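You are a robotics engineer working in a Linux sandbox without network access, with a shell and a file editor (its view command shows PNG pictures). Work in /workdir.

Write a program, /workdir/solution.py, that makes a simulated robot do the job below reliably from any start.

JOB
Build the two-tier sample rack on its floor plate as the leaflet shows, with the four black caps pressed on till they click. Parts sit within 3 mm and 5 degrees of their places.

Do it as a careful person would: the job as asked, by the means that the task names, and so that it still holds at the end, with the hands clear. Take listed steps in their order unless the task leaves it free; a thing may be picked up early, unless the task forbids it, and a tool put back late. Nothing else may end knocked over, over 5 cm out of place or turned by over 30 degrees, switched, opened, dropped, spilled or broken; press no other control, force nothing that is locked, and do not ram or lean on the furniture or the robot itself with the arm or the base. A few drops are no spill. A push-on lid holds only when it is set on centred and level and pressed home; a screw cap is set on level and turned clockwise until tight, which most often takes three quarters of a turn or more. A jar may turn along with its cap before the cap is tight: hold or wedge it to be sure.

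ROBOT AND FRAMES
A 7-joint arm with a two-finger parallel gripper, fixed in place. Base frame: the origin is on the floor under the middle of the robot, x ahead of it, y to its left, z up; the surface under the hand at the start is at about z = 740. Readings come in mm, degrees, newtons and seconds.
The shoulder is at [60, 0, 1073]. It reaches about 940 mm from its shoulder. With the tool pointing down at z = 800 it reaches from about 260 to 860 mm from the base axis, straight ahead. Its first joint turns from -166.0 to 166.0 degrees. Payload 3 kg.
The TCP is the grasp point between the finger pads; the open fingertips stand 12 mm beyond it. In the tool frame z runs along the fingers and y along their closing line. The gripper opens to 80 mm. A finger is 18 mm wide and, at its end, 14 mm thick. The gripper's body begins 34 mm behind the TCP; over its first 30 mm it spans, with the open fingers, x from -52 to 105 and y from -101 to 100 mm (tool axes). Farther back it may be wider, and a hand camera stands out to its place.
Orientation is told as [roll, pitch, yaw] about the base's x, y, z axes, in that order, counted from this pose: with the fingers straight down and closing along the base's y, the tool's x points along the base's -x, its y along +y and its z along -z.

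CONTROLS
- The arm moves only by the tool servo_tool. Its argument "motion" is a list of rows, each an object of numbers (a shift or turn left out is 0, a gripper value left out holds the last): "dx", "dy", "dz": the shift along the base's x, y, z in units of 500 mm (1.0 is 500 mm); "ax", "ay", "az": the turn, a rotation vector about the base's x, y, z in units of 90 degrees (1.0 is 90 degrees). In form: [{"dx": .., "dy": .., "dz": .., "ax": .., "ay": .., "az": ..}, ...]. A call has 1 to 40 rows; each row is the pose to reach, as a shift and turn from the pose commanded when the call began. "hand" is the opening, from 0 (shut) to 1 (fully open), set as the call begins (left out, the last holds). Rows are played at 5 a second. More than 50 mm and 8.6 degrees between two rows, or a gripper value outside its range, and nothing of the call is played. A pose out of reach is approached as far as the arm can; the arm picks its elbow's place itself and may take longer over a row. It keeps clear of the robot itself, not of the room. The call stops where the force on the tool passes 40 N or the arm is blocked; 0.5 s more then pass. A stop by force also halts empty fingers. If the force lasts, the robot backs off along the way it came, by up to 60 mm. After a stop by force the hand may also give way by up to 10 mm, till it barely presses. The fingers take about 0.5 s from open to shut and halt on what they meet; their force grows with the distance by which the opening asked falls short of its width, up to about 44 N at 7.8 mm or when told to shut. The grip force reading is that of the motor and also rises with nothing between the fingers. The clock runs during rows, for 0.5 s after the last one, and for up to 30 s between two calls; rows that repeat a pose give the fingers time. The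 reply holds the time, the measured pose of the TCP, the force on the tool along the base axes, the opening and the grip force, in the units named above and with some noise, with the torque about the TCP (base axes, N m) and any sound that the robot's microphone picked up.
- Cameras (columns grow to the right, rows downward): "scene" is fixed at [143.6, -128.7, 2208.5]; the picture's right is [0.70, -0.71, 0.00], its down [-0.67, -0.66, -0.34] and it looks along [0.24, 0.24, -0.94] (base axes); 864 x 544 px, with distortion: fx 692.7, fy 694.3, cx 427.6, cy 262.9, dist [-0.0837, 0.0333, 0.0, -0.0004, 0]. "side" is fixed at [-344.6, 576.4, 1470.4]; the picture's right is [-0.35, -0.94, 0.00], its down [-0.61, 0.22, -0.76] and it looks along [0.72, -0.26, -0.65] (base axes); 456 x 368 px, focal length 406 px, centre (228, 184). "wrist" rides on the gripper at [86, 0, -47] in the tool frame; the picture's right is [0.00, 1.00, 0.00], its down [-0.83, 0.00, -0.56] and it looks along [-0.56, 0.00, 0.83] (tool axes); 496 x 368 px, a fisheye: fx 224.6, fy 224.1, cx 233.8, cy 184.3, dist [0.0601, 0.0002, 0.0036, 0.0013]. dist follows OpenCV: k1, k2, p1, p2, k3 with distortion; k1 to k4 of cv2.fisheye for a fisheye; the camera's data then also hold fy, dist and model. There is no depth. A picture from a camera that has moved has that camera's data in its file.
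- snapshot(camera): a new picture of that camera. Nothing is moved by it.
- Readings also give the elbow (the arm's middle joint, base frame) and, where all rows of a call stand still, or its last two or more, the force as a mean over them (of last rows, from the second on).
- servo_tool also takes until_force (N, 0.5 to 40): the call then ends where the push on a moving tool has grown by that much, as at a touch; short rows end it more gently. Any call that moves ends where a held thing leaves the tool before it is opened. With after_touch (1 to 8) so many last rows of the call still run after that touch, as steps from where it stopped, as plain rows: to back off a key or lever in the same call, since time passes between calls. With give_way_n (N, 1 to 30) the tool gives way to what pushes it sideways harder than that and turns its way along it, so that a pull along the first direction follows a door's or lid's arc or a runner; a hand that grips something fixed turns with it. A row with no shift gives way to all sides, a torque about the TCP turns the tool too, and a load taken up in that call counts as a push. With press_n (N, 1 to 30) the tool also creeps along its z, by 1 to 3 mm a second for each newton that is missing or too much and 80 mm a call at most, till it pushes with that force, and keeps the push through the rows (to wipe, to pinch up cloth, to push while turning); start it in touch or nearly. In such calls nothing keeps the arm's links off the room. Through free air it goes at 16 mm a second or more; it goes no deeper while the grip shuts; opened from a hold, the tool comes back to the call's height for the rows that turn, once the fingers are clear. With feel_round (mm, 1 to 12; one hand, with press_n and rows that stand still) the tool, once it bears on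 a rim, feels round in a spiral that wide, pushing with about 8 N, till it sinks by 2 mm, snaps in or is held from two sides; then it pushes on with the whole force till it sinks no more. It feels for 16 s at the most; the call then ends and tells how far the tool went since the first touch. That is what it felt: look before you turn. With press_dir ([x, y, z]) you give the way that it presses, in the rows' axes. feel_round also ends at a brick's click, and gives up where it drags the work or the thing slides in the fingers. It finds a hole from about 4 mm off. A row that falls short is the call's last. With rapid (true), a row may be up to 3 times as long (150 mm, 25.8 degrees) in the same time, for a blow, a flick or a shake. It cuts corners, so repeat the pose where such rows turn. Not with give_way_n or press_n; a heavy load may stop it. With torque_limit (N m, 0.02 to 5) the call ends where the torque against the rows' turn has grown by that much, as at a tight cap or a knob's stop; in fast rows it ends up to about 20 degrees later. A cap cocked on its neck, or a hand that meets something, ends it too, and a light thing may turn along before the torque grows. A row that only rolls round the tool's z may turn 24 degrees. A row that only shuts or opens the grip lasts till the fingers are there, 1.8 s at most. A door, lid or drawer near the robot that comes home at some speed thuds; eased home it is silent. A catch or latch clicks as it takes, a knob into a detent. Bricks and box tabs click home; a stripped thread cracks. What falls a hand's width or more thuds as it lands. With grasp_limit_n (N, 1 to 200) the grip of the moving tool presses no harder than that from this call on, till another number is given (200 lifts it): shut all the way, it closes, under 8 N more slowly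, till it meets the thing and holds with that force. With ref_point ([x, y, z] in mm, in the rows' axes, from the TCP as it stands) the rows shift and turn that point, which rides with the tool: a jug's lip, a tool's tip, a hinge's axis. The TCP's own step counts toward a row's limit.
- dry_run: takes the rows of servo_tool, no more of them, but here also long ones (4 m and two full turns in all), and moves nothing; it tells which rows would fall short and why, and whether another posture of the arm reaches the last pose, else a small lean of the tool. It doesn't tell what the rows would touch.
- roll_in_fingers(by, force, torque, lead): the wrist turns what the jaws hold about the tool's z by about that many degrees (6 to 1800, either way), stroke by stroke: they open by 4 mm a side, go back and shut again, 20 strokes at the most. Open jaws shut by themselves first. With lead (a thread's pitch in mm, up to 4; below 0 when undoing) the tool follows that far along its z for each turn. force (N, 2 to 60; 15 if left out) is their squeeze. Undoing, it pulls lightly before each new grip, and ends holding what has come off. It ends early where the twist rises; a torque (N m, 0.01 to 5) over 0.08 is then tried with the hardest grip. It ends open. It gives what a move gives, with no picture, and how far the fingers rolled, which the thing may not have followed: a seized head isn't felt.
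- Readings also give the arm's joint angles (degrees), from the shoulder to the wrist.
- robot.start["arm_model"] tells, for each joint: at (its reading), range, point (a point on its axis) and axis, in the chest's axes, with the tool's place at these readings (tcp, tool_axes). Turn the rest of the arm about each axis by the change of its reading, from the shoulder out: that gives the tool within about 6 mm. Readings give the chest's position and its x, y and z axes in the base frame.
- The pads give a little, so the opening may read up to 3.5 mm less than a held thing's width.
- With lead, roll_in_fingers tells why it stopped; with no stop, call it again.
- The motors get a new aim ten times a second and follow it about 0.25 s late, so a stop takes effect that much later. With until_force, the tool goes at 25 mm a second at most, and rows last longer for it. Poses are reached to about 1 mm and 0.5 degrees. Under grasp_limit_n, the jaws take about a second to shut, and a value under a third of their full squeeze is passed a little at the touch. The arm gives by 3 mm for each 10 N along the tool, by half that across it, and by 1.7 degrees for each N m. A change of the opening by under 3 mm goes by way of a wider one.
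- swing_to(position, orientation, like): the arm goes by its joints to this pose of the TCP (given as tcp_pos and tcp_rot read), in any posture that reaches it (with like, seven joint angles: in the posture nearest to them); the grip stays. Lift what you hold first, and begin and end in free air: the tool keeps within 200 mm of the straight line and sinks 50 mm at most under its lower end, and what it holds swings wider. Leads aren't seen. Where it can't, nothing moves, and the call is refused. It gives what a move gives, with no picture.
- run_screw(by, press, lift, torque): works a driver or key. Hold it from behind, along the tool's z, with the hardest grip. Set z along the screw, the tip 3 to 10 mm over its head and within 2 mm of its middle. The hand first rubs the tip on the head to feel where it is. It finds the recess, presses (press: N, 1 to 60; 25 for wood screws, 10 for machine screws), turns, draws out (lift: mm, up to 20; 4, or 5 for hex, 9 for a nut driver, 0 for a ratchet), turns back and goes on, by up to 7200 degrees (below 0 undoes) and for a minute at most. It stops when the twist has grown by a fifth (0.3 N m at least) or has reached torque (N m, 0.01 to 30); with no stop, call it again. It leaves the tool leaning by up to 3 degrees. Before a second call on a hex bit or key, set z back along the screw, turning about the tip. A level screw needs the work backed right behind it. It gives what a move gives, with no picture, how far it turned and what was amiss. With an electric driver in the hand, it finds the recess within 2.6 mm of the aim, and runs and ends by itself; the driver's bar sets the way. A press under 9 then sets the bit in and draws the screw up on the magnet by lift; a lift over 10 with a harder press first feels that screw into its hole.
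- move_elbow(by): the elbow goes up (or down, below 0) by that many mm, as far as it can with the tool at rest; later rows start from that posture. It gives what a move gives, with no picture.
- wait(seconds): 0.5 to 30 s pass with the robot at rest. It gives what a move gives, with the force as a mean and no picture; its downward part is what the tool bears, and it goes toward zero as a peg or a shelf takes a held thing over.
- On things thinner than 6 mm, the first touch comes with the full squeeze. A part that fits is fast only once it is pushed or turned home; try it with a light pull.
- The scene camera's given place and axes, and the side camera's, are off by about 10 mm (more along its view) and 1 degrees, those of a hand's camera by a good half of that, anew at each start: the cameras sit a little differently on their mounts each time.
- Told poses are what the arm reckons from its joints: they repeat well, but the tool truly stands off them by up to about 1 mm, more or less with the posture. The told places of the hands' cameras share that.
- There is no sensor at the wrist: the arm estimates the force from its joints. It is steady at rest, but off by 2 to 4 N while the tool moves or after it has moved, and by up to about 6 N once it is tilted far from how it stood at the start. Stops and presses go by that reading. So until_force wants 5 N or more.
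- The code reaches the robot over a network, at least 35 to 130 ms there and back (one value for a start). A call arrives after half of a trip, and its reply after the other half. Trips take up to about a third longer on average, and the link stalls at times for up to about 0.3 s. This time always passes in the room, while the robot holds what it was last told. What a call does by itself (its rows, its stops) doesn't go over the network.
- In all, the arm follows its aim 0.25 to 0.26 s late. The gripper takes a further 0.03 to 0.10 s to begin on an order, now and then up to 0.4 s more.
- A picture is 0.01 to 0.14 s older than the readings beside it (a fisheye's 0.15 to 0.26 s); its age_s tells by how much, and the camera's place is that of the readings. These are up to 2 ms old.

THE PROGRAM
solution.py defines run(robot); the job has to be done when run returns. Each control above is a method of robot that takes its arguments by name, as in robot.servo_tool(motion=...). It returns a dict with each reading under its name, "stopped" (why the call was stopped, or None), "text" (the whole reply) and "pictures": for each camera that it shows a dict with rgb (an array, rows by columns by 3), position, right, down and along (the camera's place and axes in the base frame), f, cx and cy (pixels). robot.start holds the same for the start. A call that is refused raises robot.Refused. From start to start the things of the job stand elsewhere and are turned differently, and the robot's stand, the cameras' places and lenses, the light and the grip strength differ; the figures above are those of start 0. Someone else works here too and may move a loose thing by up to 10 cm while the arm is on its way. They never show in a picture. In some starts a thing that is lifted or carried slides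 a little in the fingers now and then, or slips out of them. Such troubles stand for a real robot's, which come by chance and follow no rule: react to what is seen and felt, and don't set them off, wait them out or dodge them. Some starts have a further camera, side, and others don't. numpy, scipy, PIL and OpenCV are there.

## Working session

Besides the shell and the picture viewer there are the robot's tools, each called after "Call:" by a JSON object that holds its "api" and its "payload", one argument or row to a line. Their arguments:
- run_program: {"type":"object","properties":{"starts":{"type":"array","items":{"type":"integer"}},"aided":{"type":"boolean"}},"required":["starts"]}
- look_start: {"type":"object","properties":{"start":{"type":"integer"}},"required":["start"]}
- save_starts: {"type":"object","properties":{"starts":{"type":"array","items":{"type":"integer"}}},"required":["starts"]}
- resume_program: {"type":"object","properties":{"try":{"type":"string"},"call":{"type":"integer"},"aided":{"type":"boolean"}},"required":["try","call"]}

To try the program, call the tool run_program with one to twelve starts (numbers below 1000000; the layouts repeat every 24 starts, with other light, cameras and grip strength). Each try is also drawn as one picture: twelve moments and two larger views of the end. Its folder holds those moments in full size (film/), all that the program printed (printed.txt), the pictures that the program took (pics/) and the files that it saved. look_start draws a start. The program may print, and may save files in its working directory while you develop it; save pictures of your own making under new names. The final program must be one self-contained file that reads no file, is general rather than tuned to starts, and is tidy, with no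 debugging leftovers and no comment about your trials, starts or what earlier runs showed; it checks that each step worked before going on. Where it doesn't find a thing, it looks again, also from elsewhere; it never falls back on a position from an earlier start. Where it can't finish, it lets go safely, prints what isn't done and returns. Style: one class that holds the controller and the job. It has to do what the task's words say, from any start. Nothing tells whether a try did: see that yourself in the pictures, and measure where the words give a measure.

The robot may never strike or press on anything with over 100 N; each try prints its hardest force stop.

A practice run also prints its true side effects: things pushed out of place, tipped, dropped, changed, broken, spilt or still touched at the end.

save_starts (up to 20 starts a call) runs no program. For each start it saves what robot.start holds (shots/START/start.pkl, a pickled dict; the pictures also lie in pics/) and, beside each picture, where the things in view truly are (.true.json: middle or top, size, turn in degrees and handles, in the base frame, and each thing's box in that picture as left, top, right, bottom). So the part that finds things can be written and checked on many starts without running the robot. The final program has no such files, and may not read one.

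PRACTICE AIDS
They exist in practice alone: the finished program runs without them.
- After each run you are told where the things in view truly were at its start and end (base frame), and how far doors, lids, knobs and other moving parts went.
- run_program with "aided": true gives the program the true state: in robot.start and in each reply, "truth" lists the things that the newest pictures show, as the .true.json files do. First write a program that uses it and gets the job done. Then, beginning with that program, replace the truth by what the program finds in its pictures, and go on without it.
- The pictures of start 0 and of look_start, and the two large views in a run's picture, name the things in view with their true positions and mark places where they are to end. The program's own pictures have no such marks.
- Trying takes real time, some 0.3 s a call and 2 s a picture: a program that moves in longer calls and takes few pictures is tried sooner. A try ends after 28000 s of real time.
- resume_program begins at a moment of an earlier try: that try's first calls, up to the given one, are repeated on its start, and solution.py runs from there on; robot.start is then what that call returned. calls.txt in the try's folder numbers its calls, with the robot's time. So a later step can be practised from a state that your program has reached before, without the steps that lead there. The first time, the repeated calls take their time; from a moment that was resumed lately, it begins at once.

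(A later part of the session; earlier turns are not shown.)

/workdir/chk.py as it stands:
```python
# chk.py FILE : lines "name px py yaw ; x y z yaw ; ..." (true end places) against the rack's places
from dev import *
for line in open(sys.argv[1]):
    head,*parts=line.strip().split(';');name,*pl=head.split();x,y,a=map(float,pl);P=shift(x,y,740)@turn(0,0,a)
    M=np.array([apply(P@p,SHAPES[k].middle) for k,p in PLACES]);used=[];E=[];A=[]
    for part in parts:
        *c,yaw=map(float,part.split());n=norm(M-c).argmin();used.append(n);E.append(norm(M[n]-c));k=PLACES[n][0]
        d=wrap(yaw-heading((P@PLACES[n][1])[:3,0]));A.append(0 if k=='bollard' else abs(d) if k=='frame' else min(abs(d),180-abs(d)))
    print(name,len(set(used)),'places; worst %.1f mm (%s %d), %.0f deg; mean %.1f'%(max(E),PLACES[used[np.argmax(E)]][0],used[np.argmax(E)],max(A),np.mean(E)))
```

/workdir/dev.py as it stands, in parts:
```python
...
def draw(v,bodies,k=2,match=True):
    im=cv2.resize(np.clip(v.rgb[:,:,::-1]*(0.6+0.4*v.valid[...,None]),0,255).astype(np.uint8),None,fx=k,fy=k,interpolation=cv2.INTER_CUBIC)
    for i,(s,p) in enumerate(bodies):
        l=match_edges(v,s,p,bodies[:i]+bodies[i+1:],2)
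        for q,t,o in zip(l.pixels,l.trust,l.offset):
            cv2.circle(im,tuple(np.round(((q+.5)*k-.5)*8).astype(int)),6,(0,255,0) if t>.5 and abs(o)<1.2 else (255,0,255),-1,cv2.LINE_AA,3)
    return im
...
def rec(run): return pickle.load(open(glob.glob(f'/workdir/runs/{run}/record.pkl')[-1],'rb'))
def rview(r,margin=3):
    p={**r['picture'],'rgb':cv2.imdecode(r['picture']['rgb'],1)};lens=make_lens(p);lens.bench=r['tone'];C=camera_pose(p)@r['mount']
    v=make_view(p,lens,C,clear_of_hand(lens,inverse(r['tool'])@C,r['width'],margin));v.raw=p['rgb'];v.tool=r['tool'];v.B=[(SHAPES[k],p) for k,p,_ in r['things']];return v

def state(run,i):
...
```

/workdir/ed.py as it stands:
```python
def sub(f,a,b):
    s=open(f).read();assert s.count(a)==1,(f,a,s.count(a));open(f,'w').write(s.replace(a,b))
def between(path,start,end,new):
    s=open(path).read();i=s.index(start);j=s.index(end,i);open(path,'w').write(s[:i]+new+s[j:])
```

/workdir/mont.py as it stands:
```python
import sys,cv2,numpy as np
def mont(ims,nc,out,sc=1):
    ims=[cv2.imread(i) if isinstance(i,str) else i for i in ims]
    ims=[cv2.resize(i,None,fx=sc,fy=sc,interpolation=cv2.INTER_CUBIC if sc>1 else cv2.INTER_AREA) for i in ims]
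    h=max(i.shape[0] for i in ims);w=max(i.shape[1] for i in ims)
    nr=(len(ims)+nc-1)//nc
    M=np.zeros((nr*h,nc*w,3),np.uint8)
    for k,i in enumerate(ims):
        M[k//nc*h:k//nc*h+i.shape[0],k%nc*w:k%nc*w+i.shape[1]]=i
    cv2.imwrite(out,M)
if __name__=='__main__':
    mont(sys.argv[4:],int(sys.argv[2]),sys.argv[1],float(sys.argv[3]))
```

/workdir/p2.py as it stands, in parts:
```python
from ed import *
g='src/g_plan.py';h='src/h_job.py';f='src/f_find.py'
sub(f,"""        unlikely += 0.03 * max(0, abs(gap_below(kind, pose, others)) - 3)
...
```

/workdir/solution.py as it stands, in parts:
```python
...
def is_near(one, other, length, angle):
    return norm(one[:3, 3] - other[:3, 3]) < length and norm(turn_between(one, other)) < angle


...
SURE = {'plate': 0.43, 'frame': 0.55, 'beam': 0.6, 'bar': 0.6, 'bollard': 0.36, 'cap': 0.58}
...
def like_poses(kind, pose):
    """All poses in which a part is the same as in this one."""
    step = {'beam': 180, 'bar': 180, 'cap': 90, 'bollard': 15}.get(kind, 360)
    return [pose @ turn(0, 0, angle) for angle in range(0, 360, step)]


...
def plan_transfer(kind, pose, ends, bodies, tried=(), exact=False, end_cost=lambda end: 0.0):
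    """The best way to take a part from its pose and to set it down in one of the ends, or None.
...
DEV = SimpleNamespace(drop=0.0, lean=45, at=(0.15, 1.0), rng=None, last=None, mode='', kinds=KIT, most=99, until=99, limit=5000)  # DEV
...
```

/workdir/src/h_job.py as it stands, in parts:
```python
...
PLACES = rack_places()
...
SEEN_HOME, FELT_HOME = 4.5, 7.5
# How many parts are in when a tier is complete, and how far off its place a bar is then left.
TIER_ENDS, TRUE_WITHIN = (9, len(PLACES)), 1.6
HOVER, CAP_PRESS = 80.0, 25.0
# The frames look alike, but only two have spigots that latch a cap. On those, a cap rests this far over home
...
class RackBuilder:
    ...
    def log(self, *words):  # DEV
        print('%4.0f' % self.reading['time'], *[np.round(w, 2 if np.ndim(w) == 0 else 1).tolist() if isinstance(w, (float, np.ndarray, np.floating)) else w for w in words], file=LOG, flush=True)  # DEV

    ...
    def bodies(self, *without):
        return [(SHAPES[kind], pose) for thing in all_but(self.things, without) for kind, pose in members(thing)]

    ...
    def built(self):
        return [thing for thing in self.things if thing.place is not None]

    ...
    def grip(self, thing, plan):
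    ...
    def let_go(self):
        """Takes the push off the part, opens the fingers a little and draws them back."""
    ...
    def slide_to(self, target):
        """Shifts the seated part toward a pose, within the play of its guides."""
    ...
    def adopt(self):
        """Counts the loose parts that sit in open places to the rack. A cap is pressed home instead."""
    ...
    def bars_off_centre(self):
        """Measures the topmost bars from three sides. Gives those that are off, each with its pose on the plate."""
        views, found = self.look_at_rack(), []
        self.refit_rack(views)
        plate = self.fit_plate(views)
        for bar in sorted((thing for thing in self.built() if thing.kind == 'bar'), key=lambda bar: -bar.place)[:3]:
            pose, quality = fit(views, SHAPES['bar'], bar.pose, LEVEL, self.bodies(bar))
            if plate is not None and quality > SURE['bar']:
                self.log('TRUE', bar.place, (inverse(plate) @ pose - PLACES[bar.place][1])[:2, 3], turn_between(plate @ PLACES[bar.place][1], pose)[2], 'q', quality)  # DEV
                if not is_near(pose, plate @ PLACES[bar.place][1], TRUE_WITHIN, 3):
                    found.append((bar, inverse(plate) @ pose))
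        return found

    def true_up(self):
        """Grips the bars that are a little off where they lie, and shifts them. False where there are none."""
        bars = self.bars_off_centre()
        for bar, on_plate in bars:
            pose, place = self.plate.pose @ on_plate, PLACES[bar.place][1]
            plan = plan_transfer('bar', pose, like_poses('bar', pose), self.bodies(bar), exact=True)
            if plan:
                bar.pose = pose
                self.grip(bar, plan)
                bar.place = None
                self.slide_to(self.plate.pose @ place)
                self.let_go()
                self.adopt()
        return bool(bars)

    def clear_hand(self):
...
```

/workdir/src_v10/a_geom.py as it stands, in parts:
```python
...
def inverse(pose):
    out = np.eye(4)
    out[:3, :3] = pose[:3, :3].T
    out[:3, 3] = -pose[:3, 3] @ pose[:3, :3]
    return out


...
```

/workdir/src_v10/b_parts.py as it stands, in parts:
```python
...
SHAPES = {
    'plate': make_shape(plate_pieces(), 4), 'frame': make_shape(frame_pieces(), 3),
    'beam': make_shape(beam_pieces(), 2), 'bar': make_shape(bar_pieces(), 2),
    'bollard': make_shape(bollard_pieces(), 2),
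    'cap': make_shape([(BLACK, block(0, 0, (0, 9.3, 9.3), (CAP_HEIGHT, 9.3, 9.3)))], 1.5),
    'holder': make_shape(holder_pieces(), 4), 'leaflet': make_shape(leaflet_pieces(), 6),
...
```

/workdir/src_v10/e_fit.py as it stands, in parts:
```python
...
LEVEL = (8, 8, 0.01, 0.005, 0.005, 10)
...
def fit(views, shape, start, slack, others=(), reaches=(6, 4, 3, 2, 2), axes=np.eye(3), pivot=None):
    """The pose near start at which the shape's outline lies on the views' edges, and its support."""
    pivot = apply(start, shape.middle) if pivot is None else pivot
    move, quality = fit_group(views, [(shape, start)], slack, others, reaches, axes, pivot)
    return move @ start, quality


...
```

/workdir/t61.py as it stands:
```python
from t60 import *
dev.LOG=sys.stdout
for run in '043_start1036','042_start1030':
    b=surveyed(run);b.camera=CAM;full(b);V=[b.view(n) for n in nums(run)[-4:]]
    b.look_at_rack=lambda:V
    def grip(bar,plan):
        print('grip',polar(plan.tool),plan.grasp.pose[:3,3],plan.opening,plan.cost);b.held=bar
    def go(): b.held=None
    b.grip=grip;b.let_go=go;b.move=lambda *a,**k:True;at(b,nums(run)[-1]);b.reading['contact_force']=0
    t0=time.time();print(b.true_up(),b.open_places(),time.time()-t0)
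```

```bash
cd /workdir; cat > e44.txt <<'E'
1041 504 399 -51;576 326 811 129;447 487 811 -51;551 438 830 -51;472 375 830 129;547 361 831 -51;547 361 931 -51;511 406 831 -51;448 487 911 -51;576 326 911 129;551 438 930 -52;473 375 930 -52;476 451 831 -51;511 406 931 -51;475 451 931 -52;381 442 774 -161
1042 493 -195 -92;499 -298 811 88;506 -92 811 -92;552 -197 830 -92;453 -194 930 -92;502 -195 931 -92;500 -253 931 -92;500 -253 831 -92;499 -299 911 88;506 -92 911 -92;552 -197 930 -92;452 -194 830 -92;503 -195 831 -91;505 -138 931 -92;505 -137 831 89;427 -83 774 -55
1043 481 406 124;531 315 811 124;414 486 811 -56;514 428 830 -56;431 372 930 -56;505 353 831 124;473 401 831 -55;440 448 931 -56;531 316 911 124;414 486 911 -56;431 372 830 -56;513 429 930 -55;505 353 931 124;472 401 931 -56;440 449 831 124;601 355 774 16
1044 570 -212 89;557 -315 811 89;561 -109 811 -91;610 -213 830 -91;509 -212 830 -91;559 -212 931 -91;558 -270 931 -91;561 -154 831 -91;557 -315 911 89;561 -109 911 -91;609 -214 930 -91;509 -212 930 -91;560 -212 831 -91;559 -271 831 -91;560 -154 931 89;641 -104 774 132
1045 523 382 -45;603 316 811 135;457 462 811 -45;496 354 930 135;565 424 830 135;530 389 831 -44;489 430 931 -44;531 389 931 136;457 462 911 -45;603 316 911 135;566 425 930 -45;495 354 830 135;571 348 931 -44;490 430 831 -44;571 348 831 -44;396 410 774 64
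1046 519 394 -47;456 476 811 -47;597 325 811 133;490 366 930 -47;563 435 930 133;526 400 831 133;526 400 931 -47;566 358 931 -47;456 477 911 -47;597 324 911 133;490 367 830 133;564 435 830 -47;487 443 831 -47;487 444 931 133;566 358 831 133;393 427 774 161
E
python3 chk.py e44.txt; for d in runs/044_*; do echo $d; grep -h 'TRUE\|plate q\|OVERHANG' $d/log.txt | sed 's/.*plate q/\n P/; s/.*TRUE//; s/\] .* q/] q/' | tr -d '\n' | sed 's/ P/\n P/g'; echo; done; grep -m1 -B14 -A8 'stopped in row.*passed its limit' runs/044_start1041/log.txt | cut -c1-220; grep -B12 -A6 'TROUBLE a pose was out' runs/044_start1042/log.txt | cut -c1-250
```

```text
1041 15 places; worst 1.9 mm (frame 9), 1 deg; mean 1.4
1042 15 places; worst 1.2 mm (beam 5), 1 deg; mean 0.8
1043 15 places; worst 1.4 mm (beam 12), 1 deg; mean 0.9
1044 15 places; worst 1.7 mm (beam 12), 0 deg; mean 1.1
1045 15 places; worst 1.4 mm (beam 12), 1 deg; mean 0.6
1046 15 places; worst 1.2 mm (beam 4), 0 deg; mean 0.7
runs/044_start1041

 P 0.82 8 [0.5, -1.5] q 0.96 7 [0.4, -0.0] q 0.94 6 [-0.1, -0.4] q 0.96
 P 0.82 8 [-0.5, -0.0] q 0.95 7 [0.3, -0.1] q 0.94 6 [-0.2, -0.5] q 0.96
 P 0.8 14 [0.6, 0.2] q 0.83 13 [1.5, 0.0] q 0.75
 P 0.81 15 [-0.2, -0.4] q 0.88 14 [-0.3, -0.0] q 0.86 13 [-0.2, 0.1] q 0.92
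runs/044_start1042

 P 0.72 8 [0.1, -0.5] q 0.93 7 [0.2, -0.9] q 0.94 6 [-0.0, -0.2] q 0.92
 P 0.73 8 [-0.1, -0.4] q 0.93 7 [0.3, -0.1] q 0.93 6 [-0.2, -0.2] q 0.93
 P 0.76 15 [-0.1, -0.6] q 0.8 14 [-0.7, -1.0] q 0.93 13 [-0.1, -0.7] q 0.86
 P 0.76 15 [0.4, -0.6] q 0.83 14 [0.6, 0.4] q 0.94 13 [0.4, -0.8] q 0.84
runs/044_start1043

 P 0.75 8 [-2.3, 1.1] q 0.89 7 [-0.9, 0.8] q 0.92 6 [-0.9, 0.1] q 0.89
 P 0.75 8 [0.0, -0.3] q 0.88 7 [0.0, 0.2] q 0.89 6 [-0.4, -0.4] q 0.86
 P 0.8 15 [-0.3, 0.0] q 0.84 14 [-0.0, -0.0] q 0.85 13 [0.5, -0.4] q 0.87
runs/044_start1044

 P 0.76 8 [0.3, -0.6] q 0.92 7 [-0.2, -0.4] q 0.9 6 [0.2, 1.1] q 0.92
 P 0.76 8 [-0.1, -0.7] q 0.92 7 [-0.4, -0.4] q 0.89 6 [0.5, -0.0] q 0.88
 P 0.83 15 [0.0, 0.7] q 0.92 14 [0.0, 1.1] q 0.84 13 [-0.6, 0.7] q 0.83
 P 0.82 15 [-0.0, 0.6] q 0.93 14 [0.0, -0.2] q 0.79 13 [-0.7, 0.5] q 0.88
runs/044_start1045

 P 0.64 8 [0.4, -0.6] q 0.91 7 [0.6, -1.7] q 0.93 6 [0.3, -1.0] q 0.9
 P 0.64 8 [0.4, -0.6] q 0.91 7 [0.2, -0.4] q 0.92 6 [-0.4, -0.5] q 0.9
 P 0.62 15 [0.1, -0.5] q 0.85 14 [-0.7, -0.1] q 0.83 13 [0.2, 0.2] q 0.86
runs/044_start1046

 P 0.72 8 [1.0, -0.6] q 0.92 7 [0.2, -0.9] q 0.93 6 [0.6, 1.0] q 0.88
 P 0.73 8 [0.1, -0.4] q 0.91 7 [0.1, -0.0] q 0.93 6 [0.3, -0.5] q 0.92
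 P 0.71 15 [-0.0, -0.5] q 0.85 14 [0.7, -1.8] q 0.84 13 [-0.2, -0.5] q 0.89
 P 0.71 15 [0.1, -0.7] q 0.83 14 [-0.9, 0.7] q 0.81 13 [0.0, -0.7] q 0.87
 822 width 18.7 off [0.6, 0.2, -0.1] [-1.6, -0.5, 1.4]
 823 edge 272.5 False
#96  827 in hand by [0.0, 0.0, 0.3] [-0.0, 0.0, 0.0] q 0.57
 827 rack by [0.9, -1.0, 0.0] -0.08 q 0.68
 834 seat [-0.6, -0.2, 1.0] [-1.0, 0.5, 2.5]
 835   >> heard: snap [406.2, 459.4, 973.6] 27.6
 835   crept [0.8, -0.6, 0.2]
#97  839 rack by [-0.3, 0.8, -0.0] -0.13 q 0.7
 839 PLACED cap [-0.6, -0.4, 0.0] [0.0, 0.0, -0.1] q 0.91
 846 cap pressed 1.26 [-6.5, -3.9, 25.2] clicked True
 847 PICK cap tilt 0.0 [565.0, 75.2, 761.0, 0.0, -0.0, 83.9] grasp [0.0, 0.0, 21.0] open 37 cost 0.28
 852 swung 54.29 to -5.63 [72.7, 23.7, 2.4, 124.0, -1.8, 32.5, -82.5] in 1.4
#98  852 refit cap None [204.4, 546.0, 740.0] by 0.61 q 0.97
 858   >> stops so far: 1, the hardest at 40 N [204.4, 545.8, 761.4] 18.7
 858   >> stopped in row 1: the force on the tool passed its limit at 40 N (the readings are from after the stop); the commanded pose is now the measured one [204.4, 545.8, 761.4] 18.7
 858 width 18.7 off [0.0, 0.2, -0.4] [0.5, 1.0, 3.0]
 859   >> stops so far: 1, the hardest at 40 N [204.2, 545.8, 785.7] 18.7
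 859 edge 161.11 False
 862   >> stops so far: 1, the hardest at 40 N [483.8, 523.0, 1007.7] 18.7
#99  862 in hand by [0.0, -0.1, -0.7] [0.0, 0.0, -0.0] q 0.6
 862 rack by [-0.6, 0.2, 0.0] 0.16 q 0.64
 864   >> stops so far: 1, the hardest at 40 N [483.2, 523.7, 1006.6] 18.7
 865   >> stops so far: 1, the hardest at 40 N [482.6, 523.2, 997.2] 18.7
 886   crept [0.0, 0.0, 0.1]
#91  889 rack by [-0.2, -0.5, 0.0] -0.04 q 0.79
 889 PLACED frame [-0.7, 0.1, 0.0] [0.0, 0.0, 0.2] q 0.75
 889 PICK beam tilt 0.0 [221.9, 10.8, 757.8, -14.4, 4.3, 73.4] grasp [-21.6, 0.0, 17.8] open 30 cost 1.6
#92  901 refit beam None [276.3, 20.5, 740.0] by 0.59 q 0.82
 903   >> out of reach, approached as far as the arm can: row 3 (row 3: the arm would meet the robot's body; short by 6.0 mm and 0.0 degrees) [299.5, 66.1, 828.0] 30.2
 903   >> out of reach, approached as far as the arm can: row 1 (row 1: the arm would meet the robot's body; short by 5.0 mm and 0.0 degrees) [299.5, 66.0, 827.9] 30.2
 904   >> out of reach, approached as far as the arm can: row 1 (row 1: the arm would meet the robot's body; short by 5.0 mm and 0.0 degrees) [299.5, 66.1, 827.9] 30.2
 905   >> out of reach, approached as far as the arm can: row 1 (row 1: the arm would meet the robot's body; short by 5.0 mm and 0.0 degrees) [299.5, 66.1, 827.9] 30.2
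 906   >> out of reach, approached as far as the arm can: row 1 (row 1: the arm would meet the robot's body; short by 5.0 mm and 0.0 degrees) [299.5, 66.1, 827.9] 30.2
 906   >> out of reach, approached as far as the arm can: row 1 (row 1: the arm would meet the robot's body; short by 5.0 mm and 0.0 degrees) [299.5, 66.1, 827.9] 30.2
 907   >> out of reach, approached as far as the arm can: row 1 (row 1: the arm would meet the robot's body; short by 5.0 mm and 0.0 degrees) [299.5, 66.1, 827.9] 30.2
 907 TROUBLE a pose was out of reach 
 914 swung 106.81 to 40.07 [0.2, -16.9, 25.1, 171.8, -12.0, 31.9, -49.7] in 3.8
 921 swung 80.95 to -0.79 [17.2, -24.6, -0.4, 164.9, 8.8, 41.6, 67.6] in 2.5
#93 #94  929 swung 87.27 to -1.94 [-7.5, -36.0, -0.7, 164.2, -0.3, 51.3, -35.5] in 2.2
#95  933 swung 44.59 to 0.55 [-7.8, -28.9, 0.1, 159.8, -6.9, 46.2, -115.5] in 1.2
#96 #97  936 missing {}
 936 PICK beam tilt 0.0 [214.3, 0.9, 757.2, -29.8, 3.5, 83.3] grasp [-17.0, 0.0, 17.2] open 30 cost 3.11
```

```bash
cd /workdir; grep -H 'passed its limit' runs/0[2-4]*/log.txt | sed 's/(the readings.*measured one//' | cut -c1-170; grep -v 'stops so far' runs/044_start1041/log.txt | tail -32 | cut -c1-150; python3 - <<'E'
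from dev import *
R=rec('044_start1041');ims=[]
for r in R[-9:-5]+[R[98],R[99]]:
    v=rview(r,5);B=[(SHAPES[k],p) for k,p,_ in r['things']];ims.append(draw(v,B,1))
cv2.imwrite('v/a.png',np.vstack([np.hstack(ims[:3]),np.hstack(ims[3:])]))
E
```

```text
runs/033_start55/log.txt:1076   >> stopped in row 4: the force on the tool passed its limit at 40 N  [446.8, -22.5, 988.6] 0.0
runs/041_start1027/log.txt: 592   >> stopped in row 5: the force on the tool passed its limit at 48 N  [541.3, -116.4, 906.4] 25.8
runs/044_start1041/log.txt: 858   >> stopped in row 1: the force on the tool passed its limit at 40 N  [204.4, 545.8, 761.4] 18.7
#104  926 refit cap None [214.9, 847.5, 740.0] by 4.71 q 0.84
 932 width 18.5 off [0.3, 0.6, -0.2] [-1.9, 1.9, 0.8]
 933 edge 150.72 False
#105  938 in hand by [0.0, -0.0, 0.4] [0.0, 0.0, -0.0] q 0.51
 938 rack by [-0.8, 0.2, 0.0] 0.18 q 0.55
 945 seat [-0.4, -0.5, 0.8] [0.5, -0.8, 4.6]
 946   crept [0.0, 0.0, 0.0]
#106  950 rack by [0.6, 0.1, 0.0] -0.3 q 0.6
 950 PLACED cap [-0.0, -0.6, -0.0] [0.0, 0.0, -0.0] q 0.61
 958   >> heard: snap [620.1, 351.5, 988.4] 0.0
 958 cap pressed -0.13 [-2.7, -3.8, 26.5] clicked True
#110  974 rack by [1.1, -0.3, 0.0] -0.04 q 0.61
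 974 plate q 0.8
 974 TRUE 14 [0.6, 0.2] -0.26 q 0.83
 974 TRUE 13 [1.5, 0.0] 0.31 q 0.75
 974 PICK bar tilt 0.01 [608.4, 41.7, 935.0, 0.0, 0.0, -3.0] grasp [0.0, 0.0, 11.5] open 36 cost 0.22
#111  978 rack by [-0.8, 0.3, 0.0] 0.13 q 0.59
 984 width 25.7 off [-0.4, 0.2, -0.1] [-1.0, -0.9, 1.3]
 984 centre [-0.9, 1.0]
 986   rest [-0.3, 0.5, 0.5]
 987   rest [0.5, -0.2, -0.1]
 988   rest [-0.2, 0.5, -0.2]
 988 centred [-0.2, 0.5, -0.7] [-1.6, -0.3, 1.5]
 989   crept [0.0, 0.0, 0.0]
1001 swung 38.43 to -0.74 [41.6, 30.7, 0.6, 74.3, -0.6, 99.1, 0.3] in 1.6
#115 1004 rack by [0.0, -0.1, 0.0] -0.03 q 0.65
1004 plate q 0.81
1004 TRUE 15 [-0.2, -0.4] 0.09 q 0.88
1004 TRUE 14 [-0.3, -0.0] -0.33 q 0.86
1004 TRUE 13 [-0.2, 0.1] 0.42 q 0.92
#119 1019 rack by [0.2, -0.0, 0.0] -0.01 q 0.66
1019 missing {}
```

View /workdir/v/a.png

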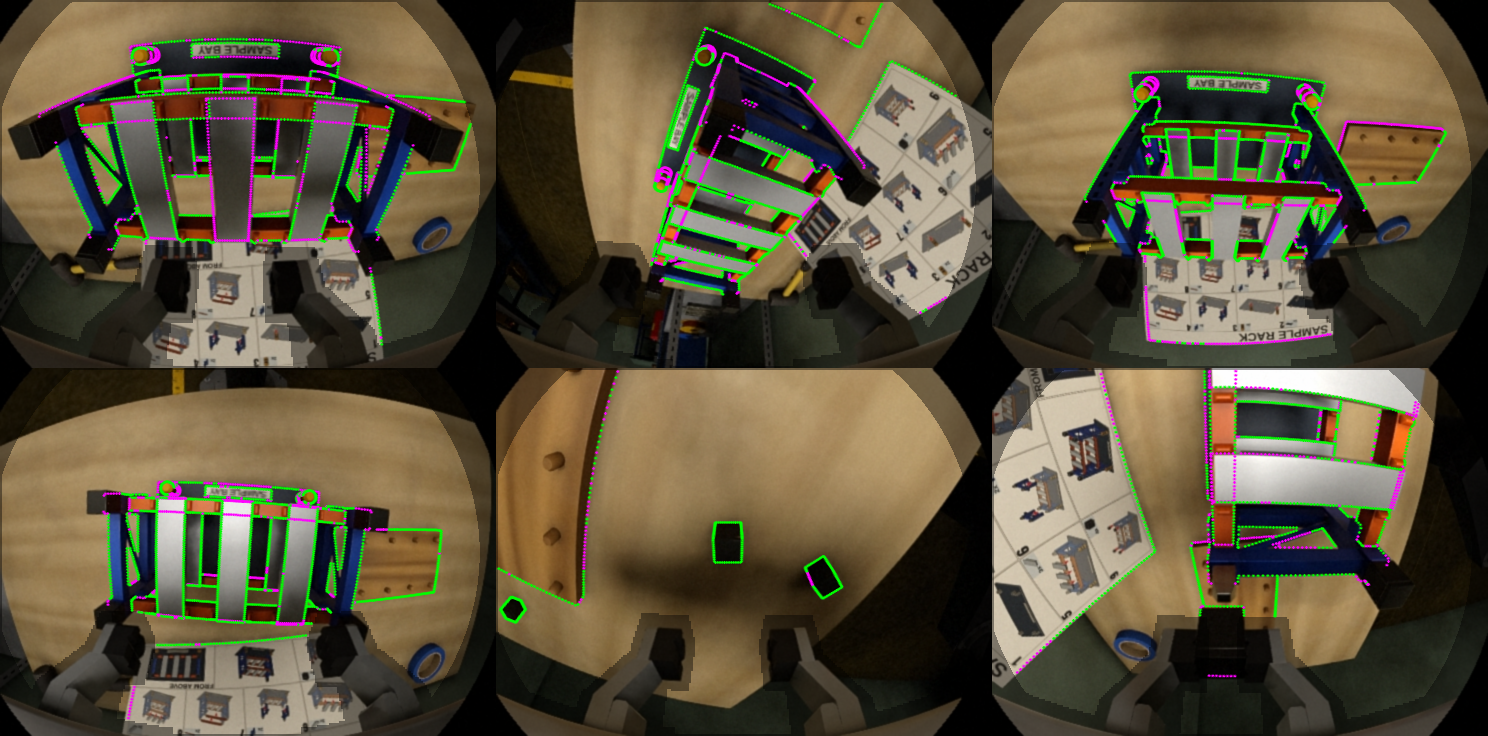

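```bash
cd /workdir; python3 - <<'E'
from dev import *
R=rec('044_start1041');b=state('044_start1041',111);ims=[]
for i in 107,108,109,110,112,113,114,115:
    v=rview(R[i],5);o=[]
    pl=fit([v],SHAPES['plate'],b.plate.pose,LEVEL,b.bodies(b.plate),(6,4,2))
    for t in b.built():
        if t.place in(13,14,15): p,q=fit([v],SHAPES['bar'],t.pose,LEVEL,b.bodies(t));o.append((t.place,(inverse(b.plate.pose)@p-PLACES[t.place][1])[:2,3].round(1).tolist(),round(float(q),2)))
    print(i,R[i]['picture']['age_s'],(inverse(b.plate.pose)@pl[0])[:2,3],round(pl[1],2),sorted(o))
V=[rview(R[i],5) for i in range(107,111)]
for t in b.built():
    if t.place in(13,14,15): p,q=fit(V,SHAPES['bar'],t.pose,LEVEL,b.bodies(t));print(t.place,(inverse(b.plate.pose)@p-PLACES[t.place][1])[:2,3],q)
E
```

```text
107 0.222 [-0.24 -0.9 ] 0.83 [(13, [1.0, -0.9], 0.87), (14, [0.4, -1.1], 0.86), (15, [0.7, -1.1], 0.79)]
108 0.24 [-0.23 -1.13] 0.8 [(13, [-0.0, -0.9], 0.89), (14, [-0.8, -1.3], 0.77), (15, [-0.1, -1.1], 0.78)]
109 0.247 [ 1.5  -0.43] 0.55 [(13, [1.2, 0.5], 0.83), (14, [0.3, -0.8], 0.84), (15, [1.4, -0.3], 0.95)]
110 0.242 [-0.37 -0.84] 0.8 [(13, [-1.0, -0.9], 0.84), (14, [-1.3, -1.0], 0.83), (15, [-1.0, -1.2], 0.89)]
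112 0.239 [-0.37 -1.01] 0.84 [(13, [-0.0, -0.9], 0.88), (14, [-0.2, -1.2], 0.92), (15, [-0.2, -1.1], 0.82)]
113 0.223 [-0.17 -1.09] 0.81 [(13, [-0.7, -0.6], 0.88), (14, [-1.1, -1.3], 0.77), (15, [-0.3, -1.1], 0.78)]
114 0.241 [-0.12 -1.69] 0.54 [(13, [-0.6, -1.0], 0.98), (14, [-0.8, -1.8], 0.81), (15, [-0.5, -1.4], 0.95)]
115 0.249 [-0.22 -0.69] 0.81 [(13, [-1.5, -0.9], 0.84), (14, [-1.5, -0.8], 0.81), (15, [-1.3, -1.1], 0.86)]
13 [ 1.17 -0.85] 0.7507950563822099
15 [ 1.33 -1.03] 0.5897360794084965
14 [ 0.3 -1. ] 0.8280844181581664
```

```bash
cd /workdir; python3 - <<'E'
from ed import *
f='src/h_job.py'
sub(f,'''# How many parts are in when a tier is complete, and how far off its place a bar is then left.
TIER_ENDS, TRUE_WITHIN = (9, len(PLACES)), 1.6
''','''# How many parts are in when a tier is complete, and how far off their places its bars may then be left.
TIER_ENDS, TRUE_WITHIN = (9, len(PLACES)), 1.4
''')
between(f,"            if plate is not None and quality > SURE['bar']:","        return found\n",'''            if plate is not None: self.log('TRUE', bar.place, (inverse(plate) @ pose - PLACES[bar.place][1])[:2, 3], 'q', quality)  # DEV
            seen = plate is not None and quality > 0.8 * SURE['bar']
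            if seen and not is_near(pose, plate @ PLACES[bar.place][1], TRUE_WITHIN, 3):
                found.append((bar, inverse(plate) @ pose))
''')
sub(f,'''        """Grips the bars that are a little off where they lie, and shifts them. False where there are none."""
        bars = self.bars_off_centre()
        for bar, on_plate in bars:
            pose, place = self.plate.pose @ on_plate, PLACES[bar.place][1]
            plan = plan_transfer('bar', pose, like_poses('bar', pose), self.bodies(bar), exact=True)
            if plan:
                bar.pose = pose
                self.grip(bar, plan)
                bar.place = None
                self.slide_to(self.plate.pose @ place)
                self.let_go()
                self.adopt()
        return bool(bars)
''','''        """Shifts the topmost bars that are a little off, and measures them once more."""
        for _ in range(2):
            bars = self.bars_off_centre()
            if not bars:
                return
            for bar, on_plate in bars:
                self.shift_home(bar, self.plate.pose @ on_plate)
''')
sub(f,'''    def true_up(self):
''','''    def shift_home(self, bar, pose):
        """Grips a bar that lies in this pose on its beams, and shifts it to its place without lifting it."""
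        place = PLACES[bar.place][1]
        plan = plan_transfer('bar', pose, like_poses('bar', pose), self.bodies(bar), exact=True)
        if plan:
            bar.pose = pose
            self.grip(bar, plan)
            bar.place = None
            self.slide_to(self.plate.pose @ place)
            self.let_go()
            self.adopt()

    def true_up(self):
''')
E
python3 t61.py 2>&1 | grep -v rest; rm -rf src_v11; cp -r src src_v11; ./build.sh final; awk 'length>120' solution.py; grep -n 'DEV\|dev_\|self.log' solution.py; cp solution.py final_c.py; sed -n '/def look_at_rack/,$p' solution.py | head -95; python3 - <<'E'
# names that are defined but never used, and attributes of self that are used but never defined
import ast,re,collections
s=open('solution.py').read();T=ast.parse(s)
defs=[n.name for n in ast.walk(T) if isinstance(n,ast.FunctionDef)]+[t.id for n in T.body if isinstance(n,ast.Assign) for x in n.targets for t in ast.walk(x) if isinstance(t,ast.Name)]
print('unused',[d for d in defs if len(re.findall(r'\b'+d+r'\b',s))<2])
st={n.attr for n in ast.walk(T) if isinstance(n,ast.Attribute) and isinstance(n.value,ast.Name) and n.value.id=='self' and isinstance(n.ctx,ast.Store)}
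print('undefined',{a for a in re.findall(r'self\.(\w+)',s) if a not in st and a not in defs})
E
```

```text
 612 rack by [0.5, 0.2, 0.0] -0.1 q 0.65
 612 plate q 0.68
 612 TRUE 15 [-0.2, -2.1] q 0.8
 612 TRUE 14 [0.5, 0.8] q 0.86
 612 TRUE 13 [-0.1, -0.8] q 0.87
grip [647.85  26.6  938.02  -0.     0.    19.72] [-0.  -0.  14.5] 36 0.30362122901162986
 612 centre [1.6, 1.4]
 612 centred [1.6, 1.4, -0.0] 0
 612 rack by [-0.0, 0.0, 0.0] -0.0 q 0.65
 612 plate q 0.68
 612 TRUE 15 [-0.2, -2.1] q 0.81
 612 TRUE 14 [0.5, 0.8] q 0.86
 612 TRUE 13 [-0.1, -0.8] q 0.87
grip [647.84  26.59 938.02  -0.     0.    19.73] [-0.  -0.  14.5] 36 0.30458108678576884
 612 centre [1.6, 1.4]
 612 centred [1.6, 1.4, -0.0] 0
None [] 6.4641640186309814
 616 rack by [0.1, 0.7, 0.0] 0.08 q 0.66
 616 plate q 0.88
 616 TRUE 15 [0.4, 0.5] q 0.85
 616 TRUE 14 [0.1, 0.2] q 0.85
 616 TRUE 13 [2.5, 0.0] q 0.84
grip [624.82  43.54 935.01  -0.     0.     1.32] [ 0.   0.  11.5] 36 0.3132723648418168
 616 centre [1.8, -1.8]
 616 centred [1.8, -1.8, -0.0] 0
 616 rack by [-0.0, -0.0, 0.0] 0.0 q 0.66
 616 plate q 0.88
 616 TRUE 15 [0.4, 0.5] q 0.85
 616 TRUE 14 [0.1, 0.2] q 0.85
 616 TRUE 13 [2.5, 0.0] q 0.84
grip [624.81  43.54 935.01  -0.     0.     1.32] [ 0.   0.  11.5] 36 0.31326404793087553
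 616 centre [1.8, -1.8]
 616 centred [1.8, -1.8, -0.0] 0
None [] 3.32157301902771
2163 solution.py
    def look_at_rack(self):
        middle = apply(self.plate.pose, (0, RACK_Y, 130))
        return self.look_at(middle, [(-70, 50, 270), (0, 45, 270), (0, 80, 270), (70, 50, 270)])

    def bars_off_centre(self):
        """Measures the topmost bars from three sides. Gives those that are off, each with its pose on the plate."""
        views, found = self.look_at_rack(), []
        self.refit_rack(views)
        plate = self.fit_plate(views)
        for bar in sorted((thing for thing in self.built() if thing.kind == 'bar'), key=lambda bar: -bar.place)[:3]:
            pose, quality = fit(views, SHAPES['bar'], bar.pose, LEVEL, self.bodies(bar))
            seen = plate is not None and quality > 0.8 * SURE['bar']
            if seen and not is_near(pose, plate @ PLACES[bar.place][1], TRUE_WITHIN, 3):
                found.append((bar, inverse(plate) @ pose))
        return found

    def shift_home(self, bar, pose):
        """Grips a bar that lies in this pose on its beams, and shifts it to its place without lifting it."""
        place = PLACES[bar.place][1]
        plan = plan_transfer('bar', pose, like_poses('bar', pose), self.bodies(bar), exact=True)
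        if plan:
            bar.pose = pose
            self.grip(bar, plan)
            bar.place = None
            self.slide_to(self.plate.pose @ place)
            self.let_go()
            self.adopt()

    def true_up(self):
        """Shifts the topmost bars that are a little off, and measures them once more."""
        for _ in range(2):
            bars = self.bars_off_centre()
            if not bars:
                return
            for bar, on_plate in bars:
                self.shift_home(bar, self.plate.pose @ on_plate)

    def clear_hand(self):
        """Sets a held part down on a free spot, and draws the hand clear."""
        if self.held:
            self.move([shift(0, 0, 20) @ self.tool], 5, 0)
            self.set_down(self.resting_place())
        else:
            with suppress(RuntimeError):
                self.move([into_reach(self.tool @ shift(0, 0, -40), 190)], 10, 0)
        with suppress(RuntimeError):
            self.move([self.raised(self.tool)], 20, 0)
        self.right_elbow()

    def recover(self):
        """Frees the hand and looks at where the trouble was."""
        focus = self.focus
        self.clear_hand()
        if self.clutter is not None:
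            self.look_around(focus)
            self.search(self.rack_middle())

    def work(self):
        """Does the next thing that the job needs. True once the rack stands and is checked."""
        if self.clutter is None:
            self.survey()
            self.focus = self.holder.pose[:3, 3]
            self.search(self.focus)
        self.adopt()
        done = min(self.open_places(), default=len(PLACES))
        if done in self.tiers_to_true:
            self.tiers_to_true.remove(done)
            if self.true_up():
                self.true_up()
        if self.open_places():
            self.advance(self.open_places()[0])
            return False
        self.review(self.look_at_rack(), self.built(), self.rack_middle())
        self.adopt()
        return not self.open_places()

    def build(self):
        fewest, troubled = len(PLACES), False
        while self.patience > 0:
            try:
                if troubled:
                    self.recover()
                if self.work():
                    print('The rack is built.')
                    return
                troubled, self.patience = False, self.patience - 1
            except Exception as setback:
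                print(f'Setback: {setback}.')
                troubled, self.patience = True, self.patience - SETBACK
            if len(self.open_places()) < fewest:
                fewest, self.patience = len(self.open_places()), PATIENCE
        with suppress(Exception):
            self.clear_hand()
        left = Counter(PLACES[number][0] for number in self.open_places())
        print('Not done:', ', '.join(f'{count} x {kind}' for kind, count in left.items()) or 'the last check')
unused ['run', '__init__']
undefined set()
```

```bash
cd /workdir && grep -n "true_up" src/*.py && sed -n '/def work/,/^    def [a-z]/p' src/h_job.py && sed -n '/def true_up/,/^    def [a-z]/p' src/*.py && cat build.sh ed.py
```

```text
src/h_job.py:896:    def true_up(self):
src/h_job.py:935:            if self.true_up():
src/h_job.py:936:                self.true_up()
    def work(self):
        """Does the next thing that the job needs. True once the rack stands and is checked."""
        if self.clutter is None:
            self.survey()
            self.focus = self.holder.pose[:3, 3]
            self.search(self.focus)
        self.adopt()
        done = min(self.open_places(), default=len(PLACES))
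        if done in self.tiers_to_true:
            self.tiers_to_true.remove(done)
            if self.true_up():
                self.true_up()
        if self.open_places():
            self.advance(self.open_places()[0])
            return False
        self.review(self.look_at_rack(), self.built(), self.rack_middle())
        self.adopt()
        return not self.open_places()

    def build(self):
    def true_up(self):
        """Shifts the topmost bars that are a little off, and measures them once more."""
        for _ in range(2):
            bars = self.bars_off_centre()
            if not bars:
                return
            for bar, on_plate in bars:
                self.shift_home(bar, self.plate.pose @ on_plate)

    def clear_hand(self):
#!/bin/bash
# build.sh -> dev build; build.sh final -> strips DEV lines
cd /workdir; cat src/*.py > solution.py
if [ "$1" = final ]; then python3 - <<'P'
import re
s=''.join(l for l in open('solution.py') if not l.rstrip().endswith('# DEV'))
s=s.replace('      RackBuilder(robot).build()','    RackBuilder(robot).build()')
s=re.sub(r'\n{4,}','\n\n\n',s);s=re.sub(r'\n\n\n(    \S)',r'\n\n\1',s).rstrip()+'\n'
open('solution.py','w').write(s)
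P
fi
if [ "$1" = dev ]; then printf '%s\n' "$2" >> solution.py; fi
python3 -m py_compile solution.py && wc -l solution.py
def sub(f,a,b):
    s=open(f).read();assert s.count(a)==1,(f,a,s.count(a));open(f,'w').write(s.replace(a,b))
def between(path,start,end,new):
    s=open(path).read();i=s.index(start);j=s.index(end,i);open(path,'w').write(s[:i]+new+s[j:])
```

```bash
cd /workdir && python3 - <<'P'
from ed import *
sub('src/h_job.py',"""            if self.true_up():
                self.true_up()
""","""            self.true_up()
""")
P
./build.sh final && awk 'length>120' solution.py; grep -n 'DEV\|dev_' solution.py; grep -n "open(\|imwrite\|pickle\|truth\|\.save" solution.py; grep -n "^class\|^def \|^import\|^from" solution.py; cp solution.py final_d.py; cp -r src src_v12; sed -n '835,905p' src/h_job.py; python3 -m pyflakes solution.py 2>&1 | head
```

```text
2162 solution.py
6:import re
7:from collections import Counter
8:from contextlib import suppress
9:from functools import lru_cache, partial
10:from itertools import product, takewhile
11:from types import SimpleNamespace
13:import cv2
14:import numpy as np
15:from scipy import ndimage
16:from scipy.spatial import ConvexHull, cKDTree
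17:from scipy.spatial.transform import Rotation
22:def shift(x=0.0, y=0.0, z=0.0):
28:def turn(x=0.0, y=0.0, z=0.0):
35:def inverse(pose):
42:def apply(pose, points):
46:def nudge(pose, step, pivot):
51:def turn_between(start, end):
56:def is_near(one, other, length, angle):
60:def heading(vector):
64:def tilt(pose):
68:def wrap(angle, middle=0.0):
72:def norm(vectors):
76:def unit(vectors):
80:def dot(one, other):
84:def across(vectors, axis):
91:def block(x, y, *sections):
97:def box(x, y, z):
101:def rod(x, y, *sections, sides=20):
107:def make_shape(pieces, spacing=2.5):
131:def distance(shape, points):
137:def paint(shape, pose):
145:def cast(shape, pose, eye, rays):
163:def cast_all(bodies, eye, rays):
184:def spigot(x, y, z):
188:def plate_pieces():
197:def frame_pieces():
208:def beam_pieces():
214:def bar_pieces():
226:def bollard_pieces():
232:def holder_pieces():
238:def leaflet_pieces():
270:def make_thing(kind, pose):
275:def members(thing):
280:def all_but(things, without):
284:def middle_of(thing):
288:def gap_between(thing, other):
293:def hand_shape(opening):
308:def camera_pose(picture):
315:def make_lens(picture):
333:def project(view, points):
340:def sample(image, pixels):
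349:def ramp(values, zero, one):
353:def clear_of_hand(lens, camera_in_tool, opening, margin):
362:def make_view(picture, lens, pose, clear):
369:def tones(rgb):
375:def bench_tone(images):
383:def classify(rgb, bench):
409:def outline(view, shape, pose, others):
435:def match_edges(view, shape, pose, others, reach):
455:def edge_rows(line, pivot, axes):
460:def solve_edges(rows, lines, reach, drift, slack):
471:def support(lines):
480:def fit_group(views, bodies, slack, others, reaches, axes, pivot):
499:def fit(views, shape, start, slack, others=(), reaches=(6, 4, 3, 2, 2), axes=np.eye(3), pivot=None):
506:def fit_mount(views, plate):
529:def ground_grid(centre, radius, z):
536:def colour_sums(views, points, colours):
546:def find_board(views, kind, centre, radius):
567:def label_forward(views, plate):
574:def find_bench(views, centre):
583:def find_clutter(views, bench, bodies):
593:def inside_by(corners, points):
599:def carve(views, centre, radius, height, bench):
618:def probes(kind, colours):
636:def guess_poses(space, kind, count, askew):
680:def unlike_poses(kind, poses, count, askew):
694:def like_poses(kind, pose):
700:def upside_down(kind, pose):
704:def pose_gap(kind, one, other):
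710:def gap_below(kind, pose, others):
717:def ground_below(point, bodies):
722:def set_level(kind, pose, height):
731:def settle(views, kind, guess, others, askew):
748:def other_rests(kind, pose):
761:def clear_space(space, kind, pose):
779:def bulk(kind):
786:def overlaps(kind, pose, others):
792:def presence(views, kind, pose, others):
805:def find(views, space, kind, count, others):
857:def tool_pose(reading):
863:def polar(tool):
872:def from_polar(radius, bearing, z, lean_aside=0.0, lean_inward=0.0, yaw=0.0):
877:def span(tools):
883:def corner_angle(one, other, opposite):
888:def posture(tools):
904:def joint_angles(tool):
913:def strain(tools):
923:def into_reach(tool, nearest=220, farthest=712):
934:def arm_balls(tool):
948:def obstacles(bodies):
957:def near_to(points, corners):
962:def room(shape, poses, around):
974:def hand_room(tool, opening, around):
988:def is_covered(kind, pose, bodies):
1009:def holds(kind):
1030:def grasps(kind):
1050:def on_bench(kind, spots, rests):
1058:def settled(kind, pose):
1063:def pose_costs(tools, tried):
1074:def plan_transfer(kind, pose, ends, bodies, tried=(), exact=False, end_cost=lambda end: 0.0):
1110:def plan_aside(kind, pose, spots, bodies, tried=()):
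1129:def plan_lift(kind, pose, bodies):
1135:def fingertips_on(point):
1146:def touch_point(shape, pose):
1153:def plan_drag(kind, pose, bodies, tried, accept):
1185:def height_map(things, held):
1200:def lift_needed(heights, tool, carried):
1209:def route(start, goal, heights, carried):
1222:def viewpoint(camera_in_tool, target, side, slope, reach):
1229:def spaced(start, poses, stride):
1240:def rack_places():
1251:def suits(thing, number):
1256:def on_rail(seat):
1279:class RackBuilder:
2161:def run(robot):
                    if kind != 'cap':
                        thing.place = number
                    elif not self.is_misbuilt():
                        self.press_cap(thing)

    def is_misbuilt(self):
        """Whether a frame may be in the wrong tier, or a part is lacking under those of a later step."""
        first = self.open_places()[0]
        self.unsorted_frames()
        return any(not suits(thing, thing.place) or (thing.place > first and thing.kind != PLACES[first][0])
                   for thing in self.built())

    def advance(self, number):
        """Does one thing toward filling this place."""
        kind, target = PLACES[number][0], self.plate.pose @ PLACES[number][1]
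        if self.is_misbuilt() and (self.free([thing for thing in self.loose() if self.lies_on_plate(thing)])
                                   or self.dismantle()):
            return
        if kind == 'frame' and self.unsorted_frames():
            self.sort_frames()
            return
        things = [thing for thing in self.loose(kind) if suits(thing, number)]
        thing, plan = self.choose(things, like_poses(kind, target))
        if self.free([other for other in all_but(self.loose(), [thing]) if self.is_stray(other, kind, target)]):
            return
        if plan:
            place = inverse(self.plate.pose) @ plan.end
            self.pick(thing, plan)
            self.insert(place)
        else:
            self.get_at(kind, things)

    def look_at_rack(self):
        middle = apply(self.plate.pose, (0, RACK_Y, 130))
        return self.look_at(middle, [(-70, 50, 270), (0, 45, 270), (0, 80, 270), (70, 50, 270)])

    def bars_off_centre(self):
        """Measures the topmost bars from three sides. Gives those that are off, each with its pose on the plate."""
        views, found = self.look_at_rack(), []
        self.refit_rack(views)
        plate = self.fit_plate(views)
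        for bar in sorted((thing for thing in self.built() if thing.kind == 'bar'), key=lambda bar: -bar.place)[:3]:
            pose, quality = fit(views, SHAPES['bar'], bar.pose, LEVEL, self.bodies(bar))
            if plate is not None: self.log('TRUE', bar.place, (inverse(plate) @ pose - PLACES[bar.place][1])[:2, 3], 'q', quality)  # DEV
            seen = plate is not None and quality > 0.8 * SURE['bar']
            if seen and not is_near(pose, plate @ PLACES[bar.place][1], TRUE_WITHIN, 3):
                found.append((bar, inverse(plate) @ pose))
        return found

    def shift_home(self, bar, pose):
        """Grips a bar that lies in this pose on its beams, and shifts it to its place without lifting it."""
        place = PLACES[bar.place][1]
        plan = plan_transfer('bar', pose, like_poses('bar', pose), self.bodies(bar), exact=True)
        if plan:
            bar.pose = pose
            self.grip(bar, plan)
            bar.place = None
            self.slide_to(self.plate.pose @ place)
            self.let_go()
            self.adopt()

    def true_up(self):
        """Shifts the topmost bars that are a little off, and measures them once more."""
        for _ in range(2):
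            bars = self.bars_off_centre()
            if not bars:
                return
            for bar, on_plate in bars:
                self.shift_home(bar, self.plate.pose @ on_plate)

    def clear_hand(self):
python3.13: No module named pyflakes
```

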